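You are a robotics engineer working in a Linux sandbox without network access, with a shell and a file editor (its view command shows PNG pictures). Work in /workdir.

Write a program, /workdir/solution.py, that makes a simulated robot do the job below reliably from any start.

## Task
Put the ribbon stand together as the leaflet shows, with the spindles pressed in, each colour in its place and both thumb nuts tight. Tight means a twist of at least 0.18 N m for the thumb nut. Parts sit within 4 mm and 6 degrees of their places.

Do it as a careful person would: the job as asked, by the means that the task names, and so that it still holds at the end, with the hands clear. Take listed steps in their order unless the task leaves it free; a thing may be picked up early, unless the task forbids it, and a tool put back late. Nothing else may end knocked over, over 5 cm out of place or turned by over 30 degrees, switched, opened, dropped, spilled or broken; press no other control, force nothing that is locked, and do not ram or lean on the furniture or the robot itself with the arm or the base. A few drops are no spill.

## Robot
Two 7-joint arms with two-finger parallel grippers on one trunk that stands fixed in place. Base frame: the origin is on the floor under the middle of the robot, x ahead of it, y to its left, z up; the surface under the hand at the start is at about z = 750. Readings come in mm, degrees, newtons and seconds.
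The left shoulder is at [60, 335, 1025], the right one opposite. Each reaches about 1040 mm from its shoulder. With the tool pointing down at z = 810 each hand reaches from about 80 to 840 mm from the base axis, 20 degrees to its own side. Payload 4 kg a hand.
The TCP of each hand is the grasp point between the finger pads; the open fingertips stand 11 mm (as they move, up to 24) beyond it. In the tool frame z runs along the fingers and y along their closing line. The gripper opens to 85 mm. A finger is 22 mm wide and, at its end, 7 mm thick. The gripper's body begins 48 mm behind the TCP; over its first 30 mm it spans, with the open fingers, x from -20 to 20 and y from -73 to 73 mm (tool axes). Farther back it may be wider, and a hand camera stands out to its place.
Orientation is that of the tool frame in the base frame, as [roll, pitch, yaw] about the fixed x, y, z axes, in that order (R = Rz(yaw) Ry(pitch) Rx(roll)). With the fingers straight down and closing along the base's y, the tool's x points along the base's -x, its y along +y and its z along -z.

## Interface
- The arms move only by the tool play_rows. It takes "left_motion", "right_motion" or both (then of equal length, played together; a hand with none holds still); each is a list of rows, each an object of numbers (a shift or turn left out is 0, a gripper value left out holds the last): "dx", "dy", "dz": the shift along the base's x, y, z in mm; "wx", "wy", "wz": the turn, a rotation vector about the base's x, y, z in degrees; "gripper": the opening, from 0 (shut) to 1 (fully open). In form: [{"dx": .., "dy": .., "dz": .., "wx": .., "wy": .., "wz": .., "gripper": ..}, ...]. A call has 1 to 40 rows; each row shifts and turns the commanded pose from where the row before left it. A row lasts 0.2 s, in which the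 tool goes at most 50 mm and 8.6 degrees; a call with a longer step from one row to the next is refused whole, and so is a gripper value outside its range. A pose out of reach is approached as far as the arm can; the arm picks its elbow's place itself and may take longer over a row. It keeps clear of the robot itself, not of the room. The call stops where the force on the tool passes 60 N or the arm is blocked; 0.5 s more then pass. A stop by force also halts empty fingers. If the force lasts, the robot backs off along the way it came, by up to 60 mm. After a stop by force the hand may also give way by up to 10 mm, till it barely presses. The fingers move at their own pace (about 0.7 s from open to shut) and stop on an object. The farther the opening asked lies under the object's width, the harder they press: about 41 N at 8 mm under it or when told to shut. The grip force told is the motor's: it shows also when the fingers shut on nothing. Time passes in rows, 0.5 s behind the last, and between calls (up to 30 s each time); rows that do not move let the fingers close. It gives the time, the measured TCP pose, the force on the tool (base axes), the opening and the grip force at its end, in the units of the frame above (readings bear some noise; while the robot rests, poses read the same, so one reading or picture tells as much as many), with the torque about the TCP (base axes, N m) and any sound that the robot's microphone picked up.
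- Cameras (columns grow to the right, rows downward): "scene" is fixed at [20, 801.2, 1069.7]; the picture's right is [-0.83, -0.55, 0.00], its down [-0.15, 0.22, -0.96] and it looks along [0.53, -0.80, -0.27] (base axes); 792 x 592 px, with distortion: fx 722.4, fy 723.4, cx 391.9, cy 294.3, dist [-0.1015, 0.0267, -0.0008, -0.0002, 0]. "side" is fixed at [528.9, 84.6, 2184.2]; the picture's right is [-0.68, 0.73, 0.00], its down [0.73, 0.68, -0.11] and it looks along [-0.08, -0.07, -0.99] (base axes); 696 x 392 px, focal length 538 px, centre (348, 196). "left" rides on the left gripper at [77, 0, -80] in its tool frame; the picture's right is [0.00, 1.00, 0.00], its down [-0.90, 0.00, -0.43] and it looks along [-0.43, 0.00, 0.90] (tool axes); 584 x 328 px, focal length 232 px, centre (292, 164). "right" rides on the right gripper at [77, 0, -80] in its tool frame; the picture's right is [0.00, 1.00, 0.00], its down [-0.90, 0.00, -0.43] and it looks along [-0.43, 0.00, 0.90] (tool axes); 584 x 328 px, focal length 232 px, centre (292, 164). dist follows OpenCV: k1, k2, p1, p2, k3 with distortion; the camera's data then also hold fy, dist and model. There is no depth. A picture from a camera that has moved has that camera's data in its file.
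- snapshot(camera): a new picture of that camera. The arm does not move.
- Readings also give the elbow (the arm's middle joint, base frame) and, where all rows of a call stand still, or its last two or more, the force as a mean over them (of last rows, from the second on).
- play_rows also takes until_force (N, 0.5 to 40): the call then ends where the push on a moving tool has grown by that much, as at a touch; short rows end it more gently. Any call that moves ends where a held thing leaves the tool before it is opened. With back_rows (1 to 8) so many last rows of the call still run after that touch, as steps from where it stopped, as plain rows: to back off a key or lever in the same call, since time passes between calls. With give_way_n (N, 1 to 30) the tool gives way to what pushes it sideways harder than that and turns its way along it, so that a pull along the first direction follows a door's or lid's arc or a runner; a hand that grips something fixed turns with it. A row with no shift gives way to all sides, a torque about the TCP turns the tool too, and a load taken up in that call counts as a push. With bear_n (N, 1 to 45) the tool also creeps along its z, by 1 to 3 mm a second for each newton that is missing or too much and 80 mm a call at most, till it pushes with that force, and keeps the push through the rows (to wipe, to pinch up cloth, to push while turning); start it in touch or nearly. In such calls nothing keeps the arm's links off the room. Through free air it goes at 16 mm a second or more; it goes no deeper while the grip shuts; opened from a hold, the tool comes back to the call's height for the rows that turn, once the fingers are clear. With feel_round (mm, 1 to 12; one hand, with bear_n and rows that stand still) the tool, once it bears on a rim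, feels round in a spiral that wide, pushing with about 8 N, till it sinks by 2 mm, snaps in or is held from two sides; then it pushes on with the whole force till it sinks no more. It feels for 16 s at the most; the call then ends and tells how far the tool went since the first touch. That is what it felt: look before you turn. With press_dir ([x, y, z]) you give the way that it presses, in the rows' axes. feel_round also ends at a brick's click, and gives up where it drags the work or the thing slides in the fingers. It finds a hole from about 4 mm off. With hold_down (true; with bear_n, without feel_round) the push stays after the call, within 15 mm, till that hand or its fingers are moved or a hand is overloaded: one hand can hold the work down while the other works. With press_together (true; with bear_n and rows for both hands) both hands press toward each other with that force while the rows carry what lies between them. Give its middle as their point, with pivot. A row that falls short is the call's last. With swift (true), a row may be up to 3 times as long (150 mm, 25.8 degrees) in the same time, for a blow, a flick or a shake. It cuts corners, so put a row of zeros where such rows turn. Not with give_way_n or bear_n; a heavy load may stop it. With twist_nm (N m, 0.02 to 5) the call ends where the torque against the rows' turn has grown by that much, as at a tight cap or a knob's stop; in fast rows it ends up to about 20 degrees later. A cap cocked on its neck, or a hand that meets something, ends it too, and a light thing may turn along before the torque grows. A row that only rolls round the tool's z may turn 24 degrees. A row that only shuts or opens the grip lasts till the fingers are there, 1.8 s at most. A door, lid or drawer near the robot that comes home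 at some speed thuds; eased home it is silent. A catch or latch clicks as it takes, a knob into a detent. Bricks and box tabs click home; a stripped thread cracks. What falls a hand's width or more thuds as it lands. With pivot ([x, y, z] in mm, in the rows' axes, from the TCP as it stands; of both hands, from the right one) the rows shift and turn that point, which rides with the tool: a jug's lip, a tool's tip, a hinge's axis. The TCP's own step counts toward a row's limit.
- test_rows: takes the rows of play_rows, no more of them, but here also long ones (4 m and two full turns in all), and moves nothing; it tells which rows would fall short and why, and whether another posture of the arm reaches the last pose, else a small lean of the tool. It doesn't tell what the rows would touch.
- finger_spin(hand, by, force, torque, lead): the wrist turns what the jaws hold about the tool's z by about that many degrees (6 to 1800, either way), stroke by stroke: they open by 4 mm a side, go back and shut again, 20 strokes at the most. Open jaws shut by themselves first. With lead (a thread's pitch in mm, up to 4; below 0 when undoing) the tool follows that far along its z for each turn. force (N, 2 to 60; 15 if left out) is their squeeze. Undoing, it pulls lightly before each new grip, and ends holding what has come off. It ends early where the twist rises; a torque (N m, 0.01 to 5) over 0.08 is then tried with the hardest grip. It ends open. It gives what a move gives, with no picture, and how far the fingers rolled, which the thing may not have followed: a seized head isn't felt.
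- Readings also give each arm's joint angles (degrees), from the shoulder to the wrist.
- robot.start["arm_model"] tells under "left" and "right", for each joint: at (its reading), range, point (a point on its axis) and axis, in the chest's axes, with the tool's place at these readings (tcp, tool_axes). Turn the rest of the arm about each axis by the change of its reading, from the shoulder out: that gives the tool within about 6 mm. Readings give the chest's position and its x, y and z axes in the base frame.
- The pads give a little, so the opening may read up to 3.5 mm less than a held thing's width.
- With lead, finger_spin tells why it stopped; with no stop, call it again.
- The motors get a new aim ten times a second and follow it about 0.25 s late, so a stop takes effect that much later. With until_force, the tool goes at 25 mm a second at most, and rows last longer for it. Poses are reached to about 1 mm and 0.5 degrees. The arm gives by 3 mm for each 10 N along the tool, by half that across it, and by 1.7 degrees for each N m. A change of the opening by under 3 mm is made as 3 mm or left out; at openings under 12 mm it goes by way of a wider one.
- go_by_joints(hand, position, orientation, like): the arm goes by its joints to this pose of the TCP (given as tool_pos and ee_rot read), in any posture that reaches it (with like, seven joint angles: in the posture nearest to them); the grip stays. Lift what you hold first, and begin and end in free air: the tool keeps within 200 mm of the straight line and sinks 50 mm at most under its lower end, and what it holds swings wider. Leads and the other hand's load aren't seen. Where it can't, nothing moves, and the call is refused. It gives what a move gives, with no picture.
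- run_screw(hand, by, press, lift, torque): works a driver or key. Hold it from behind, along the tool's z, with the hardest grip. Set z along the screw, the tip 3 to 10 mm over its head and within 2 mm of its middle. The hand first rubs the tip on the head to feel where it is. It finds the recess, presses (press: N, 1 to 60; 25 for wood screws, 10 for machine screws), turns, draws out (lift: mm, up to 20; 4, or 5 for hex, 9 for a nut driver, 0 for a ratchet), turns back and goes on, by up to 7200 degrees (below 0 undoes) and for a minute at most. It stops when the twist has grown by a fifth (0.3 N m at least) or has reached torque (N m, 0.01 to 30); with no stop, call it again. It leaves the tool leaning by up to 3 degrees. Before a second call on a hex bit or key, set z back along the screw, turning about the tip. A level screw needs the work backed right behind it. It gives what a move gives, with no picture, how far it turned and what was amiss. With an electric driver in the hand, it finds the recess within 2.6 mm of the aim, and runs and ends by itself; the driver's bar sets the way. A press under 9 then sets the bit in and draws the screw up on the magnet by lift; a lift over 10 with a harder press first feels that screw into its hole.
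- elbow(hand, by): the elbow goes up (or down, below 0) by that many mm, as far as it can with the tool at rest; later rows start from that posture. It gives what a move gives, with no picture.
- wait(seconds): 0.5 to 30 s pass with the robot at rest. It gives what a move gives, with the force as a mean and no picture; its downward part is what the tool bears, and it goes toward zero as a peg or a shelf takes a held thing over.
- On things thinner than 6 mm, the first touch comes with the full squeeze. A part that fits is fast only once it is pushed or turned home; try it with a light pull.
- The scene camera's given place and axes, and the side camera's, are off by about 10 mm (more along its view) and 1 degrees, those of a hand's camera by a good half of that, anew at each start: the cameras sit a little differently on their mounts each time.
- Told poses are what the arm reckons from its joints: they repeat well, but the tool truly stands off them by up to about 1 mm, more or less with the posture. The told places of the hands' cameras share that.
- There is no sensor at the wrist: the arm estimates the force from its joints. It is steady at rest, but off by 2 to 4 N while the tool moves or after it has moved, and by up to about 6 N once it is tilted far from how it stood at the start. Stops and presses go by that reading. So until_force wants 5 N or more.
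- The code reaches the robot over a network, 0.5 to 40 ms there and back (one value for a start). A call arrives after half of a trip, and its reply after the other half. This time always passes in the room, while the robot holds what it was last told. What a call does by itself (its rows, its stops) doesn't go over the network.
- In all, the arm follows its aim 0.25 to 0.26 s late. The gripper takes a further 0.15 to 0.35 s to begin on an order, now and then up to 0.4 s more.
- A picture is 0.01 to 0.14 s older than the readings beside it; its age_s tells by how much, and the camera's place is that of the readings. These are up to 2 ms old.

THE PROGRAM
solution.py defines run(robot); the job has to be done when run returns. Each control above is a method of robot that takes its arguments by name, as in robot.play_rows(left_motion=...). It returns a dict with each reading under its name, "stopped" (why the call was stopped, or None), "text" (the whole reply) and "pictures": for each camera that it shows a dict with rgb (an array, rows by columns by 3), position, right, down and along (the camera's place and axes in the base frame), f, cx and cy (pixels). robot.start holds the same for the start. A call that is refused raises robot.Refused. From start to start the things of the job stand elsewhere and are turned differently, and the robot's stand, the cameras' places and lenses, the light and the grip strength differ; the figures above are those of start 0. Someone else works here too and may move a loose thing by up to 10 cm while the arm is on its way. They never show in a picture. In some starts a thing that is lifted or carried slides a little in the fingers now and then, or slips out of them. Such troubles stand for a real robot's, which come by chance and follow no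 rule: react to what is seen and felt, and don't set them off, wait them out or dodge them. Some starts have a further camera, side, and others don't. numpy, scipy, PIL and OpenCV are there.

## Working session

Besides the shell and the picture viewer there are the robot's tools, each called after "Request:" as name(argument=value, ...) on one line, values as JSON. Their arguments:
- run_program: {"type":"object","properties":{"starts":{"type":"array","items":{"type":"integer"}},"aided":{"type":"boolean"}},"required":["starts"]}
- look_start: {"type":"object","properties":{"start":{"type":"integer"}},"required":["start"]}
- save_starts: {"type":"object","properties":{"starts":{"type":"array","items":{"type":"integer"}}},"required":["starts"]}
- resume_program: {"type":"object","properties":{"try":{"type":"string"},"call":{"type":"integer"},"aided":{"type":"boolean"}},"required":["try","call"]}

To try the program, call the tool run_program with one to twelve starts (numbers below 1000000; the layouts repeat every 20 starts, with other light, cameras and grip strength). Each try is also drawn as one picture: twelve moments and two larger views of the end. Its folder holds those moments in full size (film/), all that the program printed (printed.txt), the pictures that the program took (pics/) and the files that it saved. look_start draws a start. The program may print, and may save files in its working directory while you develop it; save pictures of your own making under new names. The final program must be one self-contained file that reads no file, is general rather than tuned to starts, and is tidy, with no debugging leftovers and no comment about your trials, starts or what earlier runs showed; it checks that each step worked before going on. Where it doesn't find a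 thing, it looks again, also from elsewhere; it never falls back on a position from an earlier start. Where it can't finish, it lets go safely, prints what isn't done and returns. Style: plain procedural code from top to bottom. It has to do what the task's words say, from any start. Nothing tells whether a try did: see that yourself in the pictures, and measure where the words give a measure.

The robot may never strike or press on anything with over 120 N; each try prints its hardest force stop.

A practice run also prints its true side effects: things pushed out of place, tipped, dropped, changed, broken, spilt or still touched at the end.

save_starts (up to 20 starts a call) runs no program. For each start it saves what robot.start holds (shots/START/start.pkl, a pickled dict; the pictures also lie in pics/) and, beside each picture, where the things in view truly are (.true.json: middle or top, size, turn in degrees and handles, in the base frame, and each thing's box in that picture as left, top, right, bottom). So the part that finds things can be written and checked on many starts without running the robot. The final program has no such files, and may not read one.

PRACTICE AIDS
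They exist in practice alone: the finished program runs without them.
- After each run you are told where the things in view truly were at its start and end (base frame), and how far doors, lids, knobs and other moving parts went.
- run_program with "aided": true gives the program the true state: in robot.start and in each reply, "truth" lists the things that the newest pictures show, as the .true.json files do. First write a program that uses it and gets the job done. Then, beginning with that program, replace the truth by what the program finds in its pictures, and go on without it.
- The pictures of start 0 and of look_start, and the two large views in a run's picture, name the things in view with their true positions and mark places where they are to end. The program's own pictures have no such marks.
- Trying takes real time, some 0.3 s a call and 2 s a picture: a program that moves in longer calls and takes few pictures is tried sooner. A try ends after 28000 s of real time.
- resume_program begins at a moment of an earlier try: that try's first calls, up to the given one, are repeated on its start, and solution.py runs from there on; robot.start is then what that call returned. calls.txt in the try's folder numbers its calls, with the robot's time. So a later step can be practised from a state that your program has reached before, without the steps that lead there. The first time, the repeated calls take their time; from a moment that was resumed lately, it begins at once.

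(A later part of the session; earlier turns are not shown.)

View /workdir/m.png

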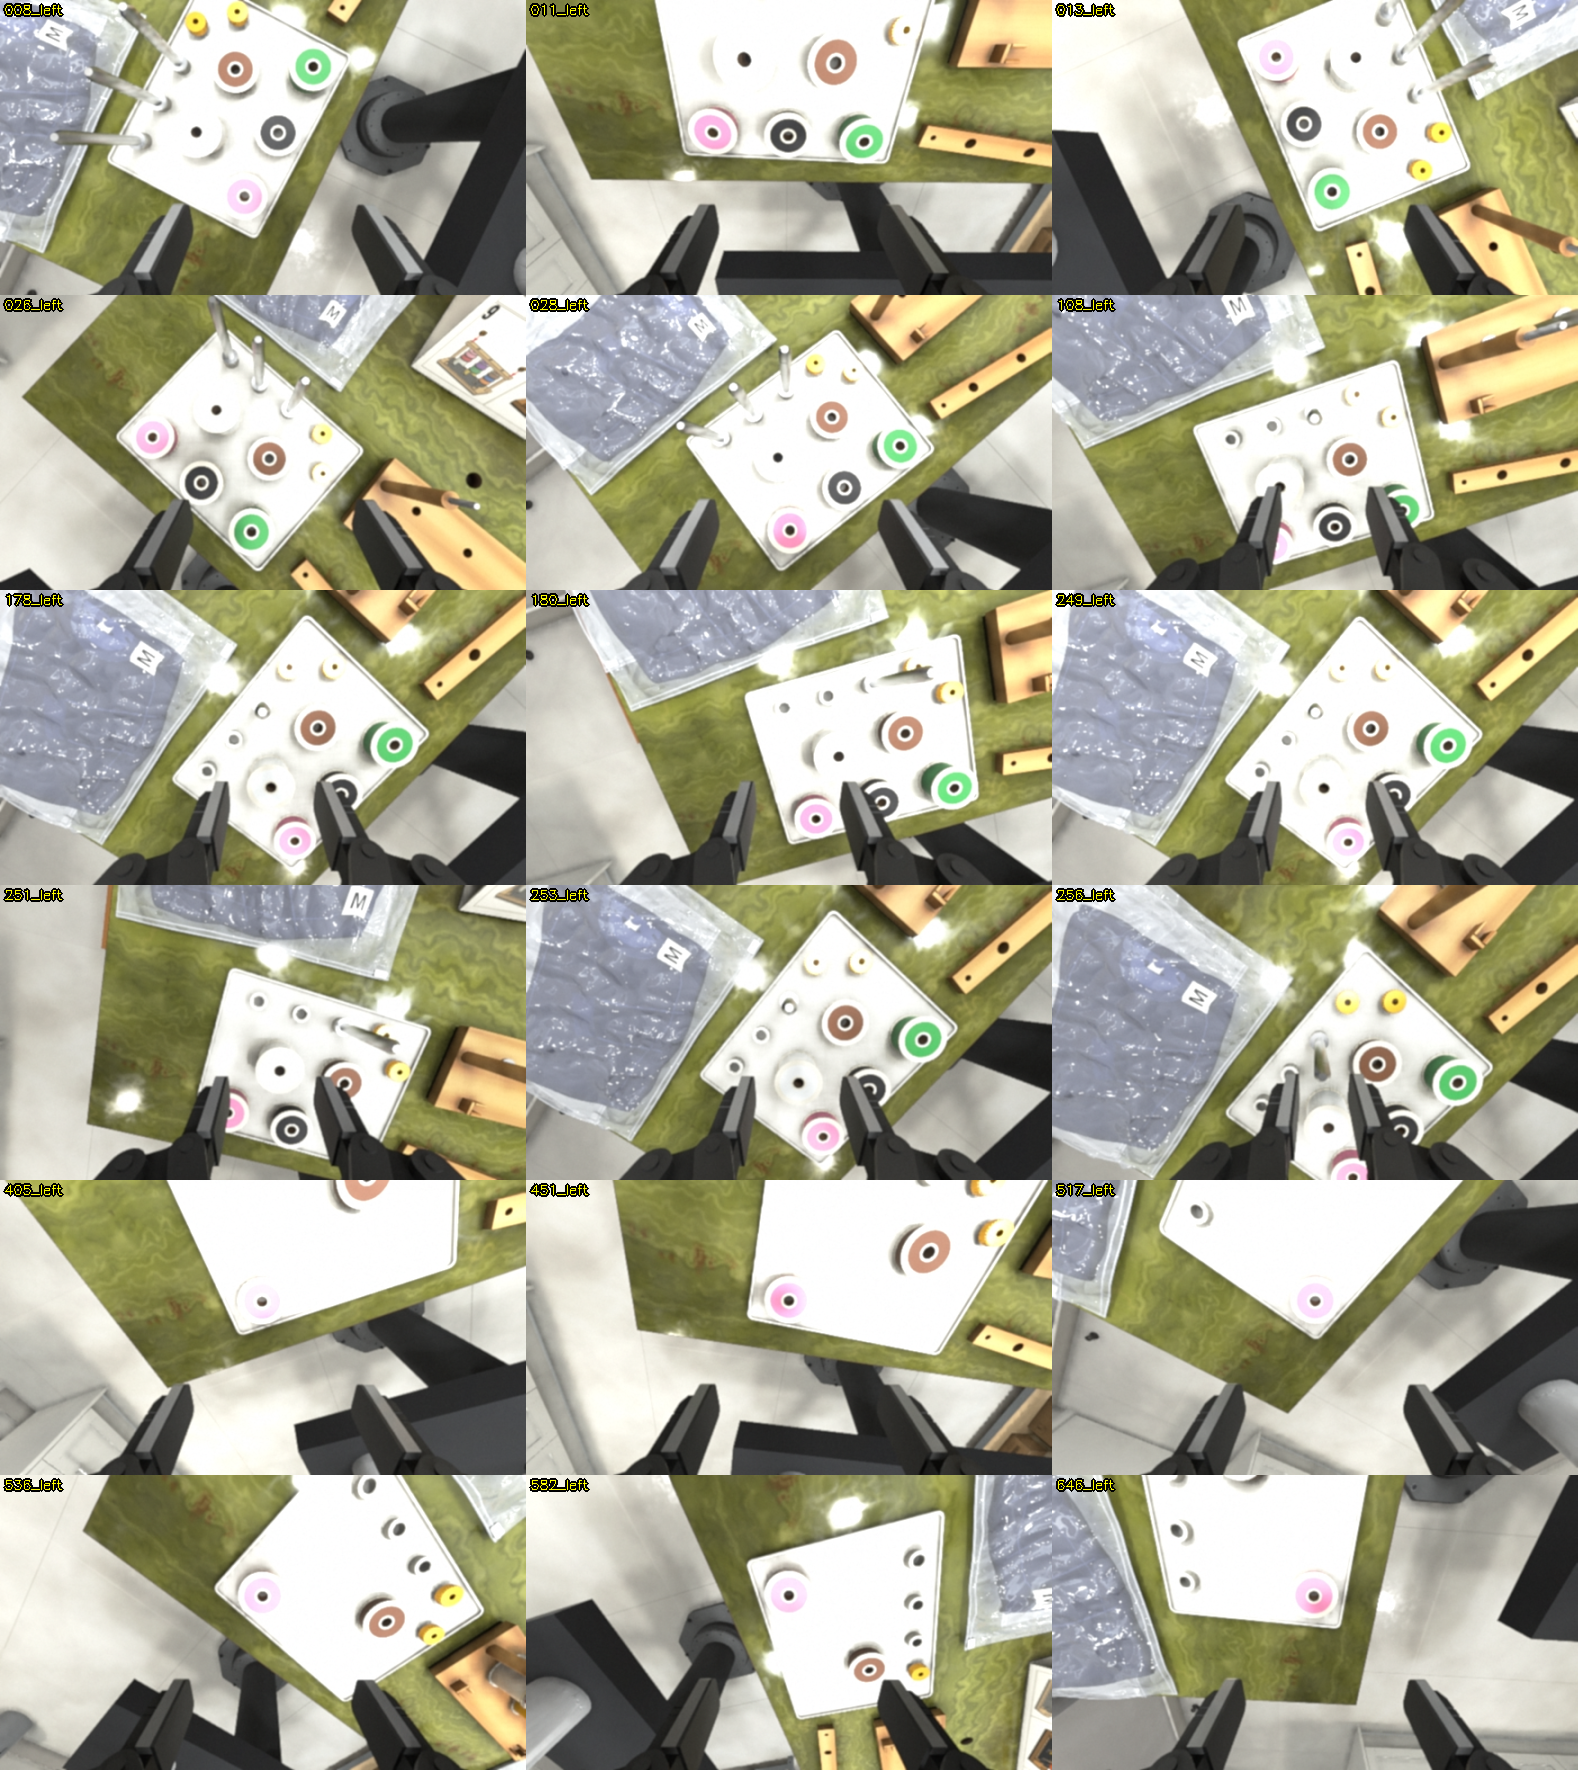

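```bash
cd /workdir && cat src/b_vision.py
```

```text
# ---------------------------------------------------------------- seeing

def make_view(hand, picture, pose, opening):
    """A picture with its camera's place and a mask of what the gripper leaves free."""
    rgb = picture['rgb']
    if picture.get('dist') is not None:
        lens = np.array([[picture['f'], 0, picture['cx']], [0, picture.get('fy', picture['f']), picture['cy']], [0, 0, 1]])
        plain_lens = np.array([lens[0], [0, picture['f'], picture['cy']], lens[2]])
        rgb = cv2.undistort(rgb, lens, np.array(picture['dist'], float), None, plain_lens)
    view = dict(hand=hand, pose=pose, rgb=cv2.GaussianBlur(rgb.astype(np.float32), (0, 0), .6), f=picture['f'],
                centre=np.array([picture['cx'], picture['cy']]) - .5)
    place_camera(view, *state['mount'][hand])
    fingers = [np.array([(x, y, z) for y, z in outline for x in (x0, x1)]) @ tool_axes(pose).T + pose[:3]
               for outline, x0, x1 in gripper_parts(opening)[:7]]
    view['free'] = cv2.erode(left_free(view, fingers), np.ones((3, 7), np.uint8))
    view['free'][:3] = view['free'][-3:] = view['free'][:, :3] = view['free'][:, -3:] = 0
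    return view


def left_free(view, covers):
    """A mask of the picture without these convex solids, each given by points."""
    free = np.ones(view['rgb'].shape[:2], np.float32)
    for points in covers:
        if ((points - view['eye']) @ view['axes'][:, 2]).min() > 1:
            cv2.fillConvexPoly(free, cv2.convexHull(project(view, points).round().astype(np.int32)), 0)
    return free


def place_camera(view, offset, axes):
    tool = tool_axes(view['pose'])
    view['eye'], view['axes'] = view['pose'][:3] + tool @ offset, tool @ axes


def project(view, points):
    q = (points - view['eye']) @ view['axes']
    return q[..., :2] / np.maximum(q[..., 2:], 1) * view['f'] + view['centre']


def unproject(view, pixel, z):
    ray = view['axes'] @ np.r_[(pixel - view['centre']) / view['f'], 1]
    return view['eye'] + ray * (z - view['eye'][2]) / ray[2]


def sample(image, pixels, border=cv2.BORDER_CONSTANT):
    flat = pixels.astype(np.float32).reshape(len(pixels), -1, 2)
    values = cv2.remap(image, flat, None, cv2.INTER_LINEAR, borderMode=border)
    return values.reshape(pixels.shape[:-1] + image.shape[2:])


def contour(thing, eye):
    """Points on a thing's edges and round outlines as seen from the eye, and their tangents."""
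    form, eye = looks_of(thing), (eye - thing['at']) @ thing['axes']
    rows = [form['edges']]
    for radius, foot, top in form['rims']:
        rim = ring(0, 0, top, radius, 1.7)
        rim[(rim[:, :2] @ eye[:2] > radius ** 2) == (eye[2] > top), 2] = foot
        rows.append(rim)
    for x, y, foot_radius, top_radius, foot, top in form['flanks']:
        slope, toward = (top_radius - foot_radius) / (top - foot), math.atan2(eye[1] - y, eye[0] - x)
        spread = math.acos(np.clip((foot_radius + slope * (eye[2] - foot)) / (math.hypot(eye[0] - x, eye[1] - y) + 1e-6), -1, 1))
        if .8 < spread < 2.6:
            rises = np.linspace(1.5, top - foot - 1.5, max(5, int((top - foot) / 4)))[:, None]
            for a in (toward - spread, toward + spread):
                outward = np.array([math.cos(a), math.sin(a), 0])
                upward = UP + slope * outward
                rows.append(np.hstack([[x, y, foot] + outward * foot_radius + rises * upward, 0 * rises + upward]))
        elif slope:
            rows.append(ring(x, y, foot, foot_radius))
    rows = np.vstack(rows)
    return rows[:, :3] @ thing['axes'].T + thing['at'], rows[:, 3:] @ thing['axes'].T


def hidden(points, eye, blockers):
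    """Which points lie behind or inside one of the blockers."""
    blocked = np.zeros(len(points), bool)
    for thing in blockers:
        form = looks_of(thing)
        start, rays = (eye - thing['at']) @ thing['axes'], (points - eye) @ thing['axes'] + 1e-9
        parts = [(x, y, r, r, foot, top, True) for x, y, r, foot, top in form['rods']] + [box + (False,) for box in form['boxes']]
        for x, y, hx, hy, foot, top, is_round in parts:
            middle, half = np.array([x, y, (foot + top) / 2]) - start, np.array([hx, hy, (top - foot) / 2]) - .4
            near, far = (middle - half * np.sign(rays)) / rays, (middle + half * np.sign(rays)) / rays
            enter, leave = near.max(1), np.minimum(far.min(1), 1)
            if is_round:
                square = (rays[:, :2] ** 2).sum(1)
                closest = rays[:, :2] @ middle[:2] / square
                chord = np.sqrt(np.maximum(0, closest ** 2 - (middle[:2] @ middle[:2] - half[0] ** 2) / square))
                enter, leave = np.maximum(enter, closest - chord), np.minimum(leave, closest + chord)
            blocked |= enter < leave
    return blocked


def visible(points, view, blockers):
    return (sample(view['free'], project(view, points)) > .99) & ~hidden(points, view['eye'], blockers)


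def known_things(group=()):
    return list(group) + [t for t in things.values() if t['state'] != 'lost' and not any(t is g for g in group)]


def edge_profiles(group, views, moves, reach):
    """For each visible contour point: how far the moves shift it across its edge, and the edge strength along there."""
    shifts, strengths = [], []
    offsets = np.arange(-reach - 1, reach + 1.01, .25)
    for view in views:
        points, tangents = map(np.vstack, zip(*(contour(thing, view['eye']) for thing in group)))
        keep = visible(points, view, known_things(group))
        along = project(view, points + tangents) - project(view, points)
        keep &= np.linalg.norm(along, axis=1) > .25 * view['f'] / np.linalg.norm(points - view['eye'], axis=1)
        if not keep.any():
            continue
        points, along = points[keep], along[keep] / np.linalg.norm(along[keep], axis=1, keepdims=True)
        pixels, across = project(view, points), along[:, ::-1] * [1, -1]
        moved = [project(view, points + m[:3] + np.cross(m[3:], points - group[0]['at'])) for m in moves]
        shifts.append(((np.array(moved) - pixels) * across).sum(2).T)
        line = pixels[:, None] + across[:, None] * offsets[:, None]
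        colours = sum(sample(view['rgb'], line + along[:, None] * s, cv2.BORDER_REPLICATE) for s in (-1, 0, 1)) / 3
        strength = np.linalg.norm(colours[:, 6:] - colours[:, :-6], axis=2)
        strengths.append(strength * (sample(view['free'], line[:, 3:-3]) > .5))
    if not shifts:
        return np.zeros((0, len(moves))), None, None
    return np.vstack(shifts), np.vstack(strengths), offsets[3:-3]


def displace(group, move):
    turn, pivot = Rotation.from_rotvec(move[3:]).as_matrix(), group[0]['at']
    for thing in group:
        thing['at'], thing['axes'] = pivot + turn @ (thing['at'] - pivot) + move[:3], turn @ thing['axes']


def edge_peaks(strength, offsets):
    """The offset of each profile's nearest clear peak, and its weight."""
    inner = strength[:, 1:-1]
    peaks = inner * ((inner >= strength[:, :-2]) & (inner > strength[:, 2:]))
    i = (np.sqrt(peaks) * np.exp(-(offsets[1:-1] / 1.8) ** 2)).argmax(1)
    before, top, after = (strength[np.arange(len(i)), i + k] for k in range(3))
    fine = np.clip((after - before) / (2 * (2 * top - before - after) + 1e-6), -.5, .5)
    found = peaks[np.arange(len(i)), i]
    return offsets[i + 1] + .25 * fine, found ** 2 / (found ** 2 + 10 ** 2)


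def fit(group, views, moves, span):
    """Moves a rigid group of things by up to span units of each move till its contour lies on the edges in the views.

    Returns the share of the visible contour that has an edge under it, and the number of contour points seen."""
    moves = np.array(moves, float)
    shifts, strength, offsets = edge_profiles(group, views, moves, 3)
    if len(shifts) < 12:
        return 0., 0
    total = np.zeros(len(moves))
    if span:
        reach = min(60, math.ceil(np.abs(shifts).sum(1).max() * span)) + 2
        shifts, strength, offsets = edge_profiles(group, views, moves, reach)
        crest = np.maximum(0, strength - cv2.blur(strength, (25, 1)))
        crest = cv2.GaussianBlur(crest / (crest + 8), (0, 0), sigmaX=2, sigmaY=.01)
        steps = np.linspace(-span, span, 2 * min(10, math.ceil(span * 1.5)) + 1)
        trials = np.array(list(itertools.product(steps, repeat=len(moves))))
        some = np.arange(0, len(shifts), 1 + len(shifts) // 400)
        index = np.clip(((trials @ shifts[some].T - offsets[0]) * 4).round().astype(int), 0, len(offsets) - 1)
        total = trials[(crest[some, index].mean(1) - .01 * np.linalg.norm(trials, axis=1) / span).argmax()]
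        displace(group, total @ moves)
    for _ in range(3):
        shifts, strength, offsets = edge_profiles(group, views, moves, 3)
        if len(shifts) < 12:
            return 0., 0
        found, weight = edge_peaks(strength, offsets)
        step = np.zeros(len(moves))
        for scale in (1.5, 1., .7, .5, .5):
            w = weight / (1 + ((found - shifts @ step) / scale) ** 2)
            step = np.linalg.solve(shifts.T @ (shifts * w[:, None]) + .5 * np.eye(len(moves)), shifts.T @ (w * found) - .1 * total)
        displace(group, step @ moves)
        total = total + step
    return float(np.mean(weight * np.exp(-((found - shifts @ step) / .9) ** 2))), len(found)


SLIDES = [(1, 0, 0, 0, 0, 0), (0, 1, 0, 0, 0, 0), (0, 0, 3, 0, 0, 0)]


def turn_about(thing, axis, point):
    """The move that turns a thing about an axis through a point, so that its ends go about 1 mm."""
    size = max(25, np.linalg.norm(SHAPES[thing['kind']]['edges'][:, :3] @ thing['axes'].T + thing['at'] - point, axis=1).max())
    return np.r_[np.cross(axis, thing['at'] - point), axis] / size


def flat_moves(thing):
    """Sliding on a level surface and, unless the thing stands upright and is round, turning on it."""
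    return SLIDES[:2] + [turn_about(thing, UP, middle_of(thing))] * (is_long(thing) or not is_upright(thing))


def fit_freely(thing, views, span):
    """Fits a round thing that may lie at any height and tilt, and notes how well it fits."""
    for reach in (span, span / 2) * (span > 0) + (0,):
        tips = [turn_about(thing, axis, middle_of(thing)) for axis in thing['axes'].T[:2]]
        rise = [(0, 0, 1.5, 0, 0, 0)]
        if reach:
            fit([thing], views, rise + tips, reach)
            fit([thing], views, rise + SLIDES[:2], reach)
    thing['quality'], thing['seen'] = fit([thing], views, rise + SLIDES[:2] + tips, 0)


def weight(found):
    """How much speaks for a fitted thing."""
    return found['quality'] * found['seen'] ** .3


def level_grid(region, z, cell):
    x, y = np.meshgrid(np.arange(region[0], region[1], cell), np.arange(region[2], region[3], cell), indexing='ij')
    return np.stack([x, y, np.full_like(x, z, float)], -1)


def edge_field(view, grid):
    """The edges of a view laid on a level grid, as vectors of twice their direction, and where the view shows the grid."""
    pixels = project(view, grid)
    colours = cv2.GaussianBlur(sample(view['rgb'], pixels, cv2.BORDER_REPLICATE), (0, 0), .5)
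    free = cv2.erode(sample(view['free'], pixels), np.ones((3, 3)))
    gx, gy = cv2.Sobel(colours, -1, 0, 1, scale=.25), cv2.Sobel(colours, -1, 1, 0, scale=.25)
    xx, yy, xy = (gx * gx).sum(2), (gy * gy).sum(2), (gx * gy).sum(2)
    return np.dstack([yy - xx, -2 * xy]) * (free / (xx + yy + 25 ** 2))[..., None], free


def doubled(tangents):
    return np.stack([tangents[..., 0] ** 2 - tangents[..., 1] ** 2, 2 * tangents[..., 0] * tangents[..., 1]], -1)


def upright_rod_scores(views, region, cell, thing):
    """How much each place of the region looks like an upright spindle."""
    total, seen, heights = 0, 0, thing['at'][2] + np.arange(35, 115, 15)
    for view, z in itertools.product(views, heights):
        grid = level_grid(region, z, cell)
        field, free = edge_field(view, grid)
        away = grid[..., :2] - view['eye'][:2]
        distance = np.linalg.norm(away, axis=2, keepdims=True) + 1e-6
        cells, side = (grid[..., 1::-1] - grid[0, 0, 1::-1]) / cell, away / distance * [1, -1] * 6 / cell
        sides = [(sample(field, cells + s * side) * doubled(away / distance)).sum(2) for s in (-1, 1)]
        free = free * (distance[..., 0] > 15)
        total, seen = total + np.minimum(*sides) * free, seen + free
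    return total / (seen + .15 * len(views) * len(heights)), 0 * total


def outline_scores(views, region, cell, thing):
    """How much each place of the region looks like the thing from above, at the best turn, and that turn."""
    turns = range(0, 180, 2) if is_long(thing) else range(0, 360, 15) if tilt_of(thing) else [0]
    points, tangents = contour(thing, thing['at'] + 5000 * UP)
    level_part = np.linalg.norm(tangents[:, :2], axis=1)
    keep = ~hidden(points, thing['at'] + 5000 * UP, [thing]) & (level_part > .5)
    points, tangents = points[keep], tangents[keep] / level_part[keep, None]
    half = int(np.linalg.norm(points[:, :2], axis=1).max() / cell) + 2
    levels = (points[:, 2] / 6).round()
    levels = [levels == level for level in set(levels) if (levels == level).mean() > (.05 if tilt_of(thing) else .15)]
    fields = []
    for level in levels:
        layers, free = zip(*(edge_field(view, level_grid(region, points[level, 2].mean(), cell)) for view in views))
        fields.append(cv2.GaussianBlur(sum(layers) / np.maximum(1, sum(free))[..., None], (0, 0), .5))
    scores = np.zeros((len(turns),) + fields[0].shape[:2], np.float32)
    for (i, turn), (level, field) in itertools.product(enumerate(turns), list(zip(levels, fields))):
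        kernel = np.zeros((2 * half + 1, 2 * half + 1, 2), np.float32)
        cells = ((points[level] @ about_z(turn).T)[:, :2] / cell).round().astype(int) + half
        np.add.at(kernel, tuple(cells.T), doubled(tangents[level] @ about_z(turn).T))
        scores[i] += sum(cv2.filter2D(field[..., k], -1, kernel[..., k], borderType=cv2.BORDER_CONSTANT) for k in (0, 1))
    return scores.max(0) / sum(level.sum() for level in levels), np.array(turns)[scores.argmax(0)]


def candidates(kind, views, region, count, heights, tilts=(0,)):
    """The places in the region where a thing of this kind fits the views best, at one of the heights and tilts.

    The height is that of an upright thing's foot, or of a tilted thing's middle."""
    cell, models, scores, turns = 2.5 if SHAPES[kind]['boxes'] else 1.5, [], [], []
    for z, tilt in itertools.product(heights, tilts):
        model = dict(kind=kind, at=z * UP - tipped(tilt)[:, 2] * height_of(kind) / 2 * (tilt > 0), axes=tipped(tilt), state='loose')
        score, turn = (upright_rod_scores if kind == 'spindle' else outline_scores)(views, region, cell, model)
        grid = level_grid(region, z + (12 if tilt else 2), cell).reshape(-1, 3)
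        taken = hidden(grid, grid.mean(0) + 50000 * UP, known_things()).reshape(score.shape)
        score[cv2.dilate(taken.astype(np.uint8), np.ones((7, 7))) > 0] = -1
        models, scores, turns = models + [model], scores + [score], turns + [turn]
    best, found = np.max(scores, 0), []
    while len(found) < count and best.max() > .08:
        i, j = np.unravel_index(best.argmax(), best.shape)
        k = np.argmax([score[i, j] for score in scores])
        trials = []
        for flip in (0, 180) if kind == 'stand' else (0,):
            turn, place = about_z(turns[k][i, j] + flip), [region[0] + i * cell, region[2] + j * cell, 0]
            thing = dict(models[k], at=turn @ models[k]['at'] + place, axes=turn @ models[k]['axes'])
            if tilt_of(thing):
                fit_freely(thing, views, 4)
            else:
                thing['quality'], thing['seen'] = fit([thing], views, flat_moves(thing), 10 if kind in ('guide', 'spindle') else 4)
            trials.append(dict(thing, score=best[i, j]))
        found += trials
        cv2.circle(best, (int(j), int(i)), int(18 / cell), -1, -1)
    return found


def tones(view):
    """A view as lightness, yellowness and a mask of what neither the gripper nor a known thing on the table covers."""
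    covers = [solid for thing in known_things() for solid in solids(thing)[thing['kind'] == 'stand':]]
    rgb = view['rgb'] + 12
    light = rgb.mean(2)
    yellow = (rgb[..., :2].mean(2) - rgb[..., 2]) / light
    return np.dstack([2 * np.log(light), 2.5 * yellow, view['free'] * left_free(view, covers)])


def rod_contrast(views, rods, spacing):
    """How much each rod (its middle, and its heading and slope in degrees) stands out as a grey band of a spindle's size."""
    turn, slope = np.radians(rods[:, 3:].T)
    axis = np.c_[np.cos(turn) * np.cos(slope), np.sin(turn) * np.cos(slope), np.sin(slope)]
    stations, total, seen = np.arange(spacing / 2 - 72, 72, spacing), 0, 0
    for view in views:
        across = np.cross(axis, rods[:, :3] - view['eye'])
        across = project(view, rods[:, :3] + across / np.linalg.norm(across, axis=1, keepdims=True)) - project(view, rods[:, :3])
        line = project(view, rods[:, None, :3] + stations[:, None] * axis[:, None])
        light, yellow, free = sample(view['tones'], line[:, :, None] + np.c_[[-10, -3.5, 0, 3.5, 10]] * across[:, None, None]).T
        sides = np.minimum(1, [np.abs(light[1:4] - light[k]) * np.clip(1.6 - yellow[k], .3, 1)
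                               + np.maximum(0, yellow[k] - yellow[1:4]) for k in (0, 4)])
        grey, alike = np.clip(2 - 1.6 * np.abs(yellow[1:4].mean(0)), 0, 1), np.clip(1.2 - .7 * np.abs(yellow[0] - yellow[4]), .4, 1)
        shown = free.min(0) > .9
        total, seen = total + np.mean(sides, 1).min(0) * grey * alike * shown, seen + shown
    return np.where(np.abs(stations) < 60, 1, -1) @ (total / np.maximum(seen, 2.5)) * spacing / 120


def lying_spindles(views, region):
    """The places in the region where a lying spindle fits the views best."""
    views, dice, found = [dict(view, tones=tones(view)) for view in views], np.random.default_rng(0), []
    rods = dice.uniform([region[0], region[2], TABLE + 7, 0, -8], [region[1], region[3], TABLE + 35, 180, 8], (200000, 5))
    scores = np.concatenate([rod_contrast(views, some, 12) for some in np.split(rods, 20)])
    for _ in range(14):
        rod = rods[scores.argmax()]
        scores[(np.linalg.norm((rods - rod)[:, :2], axis=1) < 35) & (np.abs(wrapped(2 * (rods - rod)[:, 3])) < 40)] = -1
        spread = dice.normal(size=(500, 5)) * [14, 3, 8, 4, 9]
        trials = rod + np.c_[spread[:, :3] @ about_z(rod[3]).T, spread[:, 3:]]
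        for _ in range(6):
            best = trials[np.argsort(-rod_contrast(views, trials, 4))[:40]]
            trials = dice.multivariate_normal(best.mean(0), 1.6 * np.cov(best.T), 250)
        rod = best.mean(0)
        for flip in (0, 180):
            axes = about_z(rod[3]) @ tipped(90 - rod[4] + flip)
            for back in height_of('spindle') / 2 + np.array([-18, 0, 18]):
                found.append(dict(kind='spindle', at=rod[:3] - axes[:, 2] * back, axes=axes, state='loose'))
                fit(found[-1:], views, [np.r_[axes[:, 2], 0, 0, 0]], 10)
                fit_freely(found[-1], views, 0)
    for rough, floor in itertools.product(sorted(found, key=weight)[-8:], (TABLE, TRAY, TRAY + 7, TABLE + BASE_TOP - 5)):
        axes = about_z(heading(rough['axes'][:, 2])) @ tipped(93)  # Its shadow may have drawn the fit off: lay it flat.
        found.append(dict(rough, at=np.r_[rough['at'][:2], floor + 12], axes=axes))
        fit(found[-1:], views, flat_moves(found[-1]), 8)
        fit_freely(found[-1], views, 2)
    return found


def bare_places(views):
    """The roomiest places on the near half of the green table, away from its edges and from all that is on it."""
    grid, green, seen = level_grid((260, things['stand']['at'][0] + 50, -720, 850), TABLE + 1, 5), 0, 0
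    for view in views:
        (r, g, b), free = np.moveaxis(sample(view['rgb'], project(view, grid)), 2, 0), sample(view['free'], project(view, grid))
        green, seen = green + free * (b < .75 * g) * (r < 1.15 * g), seen + free
    taken = hidden(grid.reshape(-1, 3) + 8 * UP, grid.mean((0, 1)) + 50000 * UP, known_things()).reshape(seen.shape)
    bare = cv2.medianBlur(((green > .4 * seen) & ~taken).astype(np.uint8), 3)
    room, places = 5 * cv2.distanceTransform(np.pad(bare, 1), cv2.DIST_L2, 5)[1:-1, 1:-1], []
    while room.max() > 50:
        i, j = np.unravel_index(room.argmax(), room.shape)
        places.append(grid[i, j] - UP)
        cv2.circle(room, (int(j), int(i)), 16, 0, -1)
    return places


def colours_at(thing, local_points, views):
    """The colours that the views show at these points of a thing, view by view."""
    points = np.array(local_points, float)[:, :3] @ thing['axes'].T + thing['at']
    shown = [(view, visible(points, view, known_things([thing]))) for view in views]
    return [sample(view['rgb'], project(view, points[keep])) for view, keep in shown if keep.mean() > .3]
```

```bash
cd /workdir && cat src/e_plan.py; cat off.py
```

```text
# ---------------------------------------------------------------- choosing a grip

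# Each kind's width, the height at which it is gripped, how far that lies from the fingertips, and by how much the
# grip may be shifted along its length.
GRIPS = dict(spindle=(12, 79, 12, (0, -15, 15, -30, 27)), guide=(8, 34, 5, (-41, 41)), bar=(28, 9, 5, (0, -55, 55)),
             nut=(26, 11.3, 6, (0,)), **{colour: (56, height - 5, 8, (0,)) for colour, height in SPOOL_HEIGHTS.items()})
# The height on the stand at which each kind's foot first meets what it goes on or into.
ENTRIES = dict(spindle=BASE_TOP, guide=34, bar=STUD_TOP, nut=STUD_TOP, **dict.fromkeys(SPOOL_HEIGHTS, SPINDLE_FOOT + 119))
WIDE_ROOM, NARROW_ROOM = 16, 8
FAIR_COST = 16


@functools.cache
def gripper_points(widths):
    """Points all over the gripper at these openings, in the tool's axes."""
    points = []
    for outline, x0, x1 in gripper_parts(widths[0])[:6] + gripper_parts(widths[1]):
        corners = np.array([(0, y, z) for y, z in outline], float)
        rim = np.vstack([corners, polyline(corners, 7)[:, :3]])
        points += [rim + [x, 0, 0] for x in np.linspace(x0, x1, 2 + (x1 - x0) // 8)]
        points += [rim * scale + corners.mean(0) * (1 - scale) + [x, 0, 0] for x in (x0, x1) for scale in (.7, .4, .1)]
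    return np.vstack(points)


def pillars(thing):
    """What a thing puts in the way from above: for each of its parts the middle of its top, level axes, half sides and rounding."""
    form, at, axes = SHAPES[thing['kind']], thing['at'], thing['axes']
    if is_upright(thing) or is_long(thing):
        return ([(at + axes @ [x, y, top], axes[:2, :2], (hx, hy), 0) for x, y, hx, hy, _, top in form['boxes']]
                + [(at + axes @ [x, y, top], np.eye(2), (0, 0), radius) for x, y, radius, _, top in form['rods']])
    return [(at + axes[:, 2] * z + UP * radius * math.hypot(*axes[:2, 2]), np.eye(2), (0, 0), radius)
            for _, _, radius, foot, top in form['rods'] for z in np.linspace(foot, top, 2 + int(top - foot) // 8)]


def lifts_needed(points, obstacles, margins):
    """How far the points would have to rise to stand above the pillars, made wider by each of the margins."""
    lifts, points = np.zeros(len(margins)), points[points[:, 2].argsort()]
    for top, axes, half, radius in obstacles:
        low = points[:np.searchsorted(points[:, 2], top[2] + 2)]
        distance = np.hypot(*np.maximum(0, np.abs((low - top)[:, :2] @ axes) - half).T) - radius
        if distance.min(initial=1000) < max(margins):
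            lifts = np.maximum(lifts, [top[2] + 2 - low[distance < margin, 2].min(initial=1000) for margin in margins])
    return lifts


def overlap(thing, lean):
    """How far the lowest corner of the fingertips lies below the gripped point."""
    return GRIPS[thing['kind']][2] * math.cos(math.radians(lean)) + 11 * abs(math.sin(math.radians(lean)))


def grip_pose(thing, offset, yaw, lean):
    """The pose in which the hand grips the thing, such that it has this lean once the thing is upright."""
    width, height, inset, _ = GRIPS[thing['kind']]
    height = max(height, 2.5 + overlap(thing, lean))
    if thing['kind'] == 'guide':  # The finger links, 47 mm up, have to pass between two spools.
        offset += 47 * math.tan(math.radians(lean))
    ahead, _, up = thing['axes'][:, 2] @ about_z(yaw)
    point = [0, offset * np.sign(about_z(yaw)[:, 0] @ thing['axes'][:, 1]), height] if is_long(thing) else [0, 0, height + offset]
    pose = np.array([0, 0, 0, yaw, lean - heading((up, ahead)), 0.])
    pose[:3] = thing['at'] + thing['axes'] @ point - tool_axes(pose)[:, 2] * (fingertip(width) - inset)
    return pose


def long_axis(thing):
    return thing['axes'][:, 1 if is_long(thing) else 2]


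def square_yaw(thing, yaw):
    """The yaw nearest to this one at which the fingers close squarely on the thing."""
    if is_upright(thing) and not is_long(thing):
        return yaw
    return yaw + wrapped(2 * (heading(long_axis(thing)) - yaw)) / 2


def grip_options(hand, thing, offset, lean, room, slack=0):
    """The reachable poses in which the hand can hold the thing, each with its cost and how far it has to stay above.

    It may stay above by the slack, or as far as the fingertips still get hold of a tilted thing."""
    width = GRIPS[thing['kind']][0]
    points = gripper_points((width, width + room))
    near = [pillar for other in known_things() + state['cups'] if other['name'] != thing['name'] for pillar in pillars(other)
            if np.linalg.norm((pillar[0] - thing['at'])[:2]) - max(pillar[2]) < 140 + pillar[0][2] - TABLE + 2 * abs(lean)]
    ahead, floor = azimuth(hand, thing['at']), bottom_and_top(thing)[0]
    options = []
    for yaw in sorted({round(square_yaw(thing, ahead + turn), 3) for turn in range(-120, 121, 8)}):
        pose = grip_pose(thing, offset, yaw, lean)
        high = raised(pose, CLEAR - floor)
        if LEAST_LEAN < pose[4] < MOST_LEAN and reaches(hand, pose) and reaches(hand, high):
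            body = points @ tool_axes(pose).T + pose[:3]
            lifts = np.maximum(max(0, floor + .5 - body[:, 2].min()), lifts_needed(body, near, (1.2, 4.5, 9)))
            if lifts[0] <= (slack if is_upright(thing) else overlap(thing, pose[4]) - 3.5):
                strain = max(0, np.linalg.norm(wrist(hand, high)) - 690) / 15 + ((yaw - ahead) / 100) ** 2 + abs(pose[4]) / 12
                crowding = min(3, lifts[1] - lifts[0]) + min(3, lifts[2] - lifts[1]) / 2
                failures = sum(max(0, 1 - np.linalg.norm((failed - pose) * [1, 1, .5, 1.5, 1.5, 0]) / 45)
                               for failed_hand, failed in thing['failures'] if failed_hand == hand)
                shortfall = lifts[0] / 10 + 1.5 * max(0, lifts[0] - slack - 8.5)
                options.append((strain + crowding + shortfall + 4 * failures, pose, max(lifts[0], min(slack, lifts[1]))))
    return options


def seated(thing):
    """The thing as it will sit on the stand."""
    stand = things['stand']
    return dict(thing, at=stand['at'] + stand['axes'] @ thing['seat'], axes=stand['axes'])


def seat_options(hand, thing, offset, lean):
    """The poses in which the hand can let go of the thing on its seat, or as little above it as the fingers need."""
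    drop = min(55, max(0, ENTRIES[thing['kind']] - thing['seat'][2] - 8)) if thing['kind'] != 'spindle' else 0
    usable = 0 <= lean <= (MOST_LEAN if thing['kind'] == 'spindle' else 34)
    return grip_options(hand, seated(thing), offset, lean, NARROW_ROOM, drop) if usable else []


def ways_to_take(thing):
    """All ways in which a hand can take the thing, the plainest first."""
    leans, ways = [0, 8, 15, 24, 34], []
    if not is_upright(thing):
        leans = [lean + side * tilt_of(thing) for lean in (-34, -24, -12, 0, 12, 24, 36, 50) for side in (1, -1)]
    for lean, room, offset, hand in itertools.product(leans, (WIDE_ROOM, NARROW_ROOM), GRIPS[thing['kind']][3], HANDS):
        extra = abs(offset) / (50 if is_long(thing) else 15) + 3 * (room == NARROW_ROOM)
        ways += [dict(hand=hand, offset=offset, lean=lean, room=room, take=raised(pose, rise), rise=rise, cost=cost + extra)
                 for cost, pose, rise in grip_options(hand, thing, offset, lean, room)]
    return sorted(ways, key=lambda way: way['cost'])


def choose_grip(thing, ways, goal=None):
    """The best plan to take the thing in one of these ways to a goal on the table, or else to its seat. None if there is none."""
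    best, leaves = None, {}
    for way in ways:
        if best and way['cost'] > best['cost']:
            break
        hand, offset, lean = grip = way['hand'], way['offset'], way['lean']
        if grip not in leaves:
            leaves[grip] = grip_options(hand, goal, offset, lean, WIDE_ROOM) if goal else seat_options(hand, thing, offset, lean)
        for cost, leave, drop in leaves[grip]:
            cost += way['cost'] + abs(way['take'][3] - leave[3]) / 150
            if not best or cost < best['cost']:
                best = dict(way, goal=goal, leave=leave, drop=drop, cost=cost)
    return best


def choose_detour(thing, ways):
    """A plan that lays the thing on a bare place of the table from which it can be brought to its seat, or None."""
    lying = thing['kind'] == 'spindle' and not is_upright(thing)
    places = sorted(bare_places(state['survey']), key=lambda place: np.linalg.norm(place - thing['at']))
    for place, turn in itertools.product(places, (90, -90, 135, -135) if lying else (90,)):
        goal = dict(thing, at=place, axes=about_z(turn) @ tipped(93 * lying), failures=[])
        goal['at'] = place + (place - middle_of(goal)) * [1, 1, 0] + (TABLE - bottom_and_top(goal)[0]) * UP
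        plan = choose_grip(thing, ways, goal)
        onward = plan and choose_grip(goal, ways_to_take(goal))
        if onward and onward['cost'] < FAIR_COST:
            return plan
    return None


def choose_strokes(nut):
    """The hand, the lean and the range of yaws that best turn a nut: upright if an arm reaches it so."""
    for lean in (0, 20, 28, 34):
        ranges = []
        for hand in HANDS:
            yaws = azimuth(hand, nut['at']) + np.arange(-75, 76, 5)
            yaws = [yaw for yaw in yaws if reaches(hand, raised(grip_pose(nut, 0, yaw, lean), 10))]
            if len(yaws) > (20 if lean < 34 else 4):
                ranges.append((np.linalg.norm(wrist(hand, grip_pose(nut, 0, np.mean(yaws), lean))), hand, max(yaws), min(yaws)))
        if ranges:
            return lean, *min(ranges)[1:]
    return None
import pickle,glob,time,numpy as np,cv2
from core import *
import core
from mont import mont
np.set_printoptions(precision=2,suppress=True,linewidth=170)
a=np.arcsin(.43); M0=np.array([[0,1,0],[-np.cos(a),0,-np.sin(a)],[-np.sin(a),0,np.cos(a)]]).T
def load(d):
    s=pickle.load(open(d+'/shots.pkl','rb'))
    for h in HANDS: state['mount'][h]=(np.array([77,0,-80.]),M0)
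    things.clear()
    return s
def V(p): return make_view(p['cam'],p,p['pose'],p['opening'])
def truth(s):
    T={}
    for p in s:
        for t in p['truth'] or []: T[t['name'],tuple(t['centre'])]=t
    return list(T.values())
def draw(v,group,scale=2,blockers=None):
    im=cv2.resize(v['rgb'].clip(0,255).astype(np.uint8),None,fx=scale,fy=scale,interpolation=cv2.INTER_CUBIC)
    cs,_=cv2.findContours((cv2.resize(v['free'],None,fx=scale,fy=scale)>.5).astype(np.uint8),cv2.RETR_LIST,cv2.CHAIN_APPROX_SIMPLE); cv2.drawContours(im,cs,-1,(255,0,255),1)
    for t in group:
        P,_=contour(t,v['eye']); k=visible(P,v,known_things(group))
        for q in project(v,P[k]): cv2.circle(im,tuple((((q+.5)*scale-.5)*16).round().astype(int)),12,(0,255,255),-1,cv2.LINE_AA,4)
    return im
def restore(p):
    import copy
    things.clear(); things.update(copy.deepcopy(p['things'])); state['mount'].update(p['mount'])
    return V(p)
def crop(v,group,point,half=45,scale=6,gamma=1,raw=None):
    c=project(v,point).round().astype(int)
    src=v['rgb'] if raw is None else raw.astype(np.float32)
    im=cv2.getRectSubPix((255*(src/255).clip(0,1)**gamma).astype(np.uint8),(2*half+1,2*half+1),tuple(map(float,c)))
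    im=cv2.resize(im,None,fx=scale,fy=scale,interpolation=cv2.INTER_CUBIC)
    for t in group:
        P,_=contour(t,v['eye']); k=visible(P,v,known_things(group))
        for q in project(v,P[k])-c+half: cv2.circle(im,tuple((((q+.5)*scale-.5)*16).round().astype(int)),20,(255,0,0),-1,cv2.LINE_AA,4)
    return im
```

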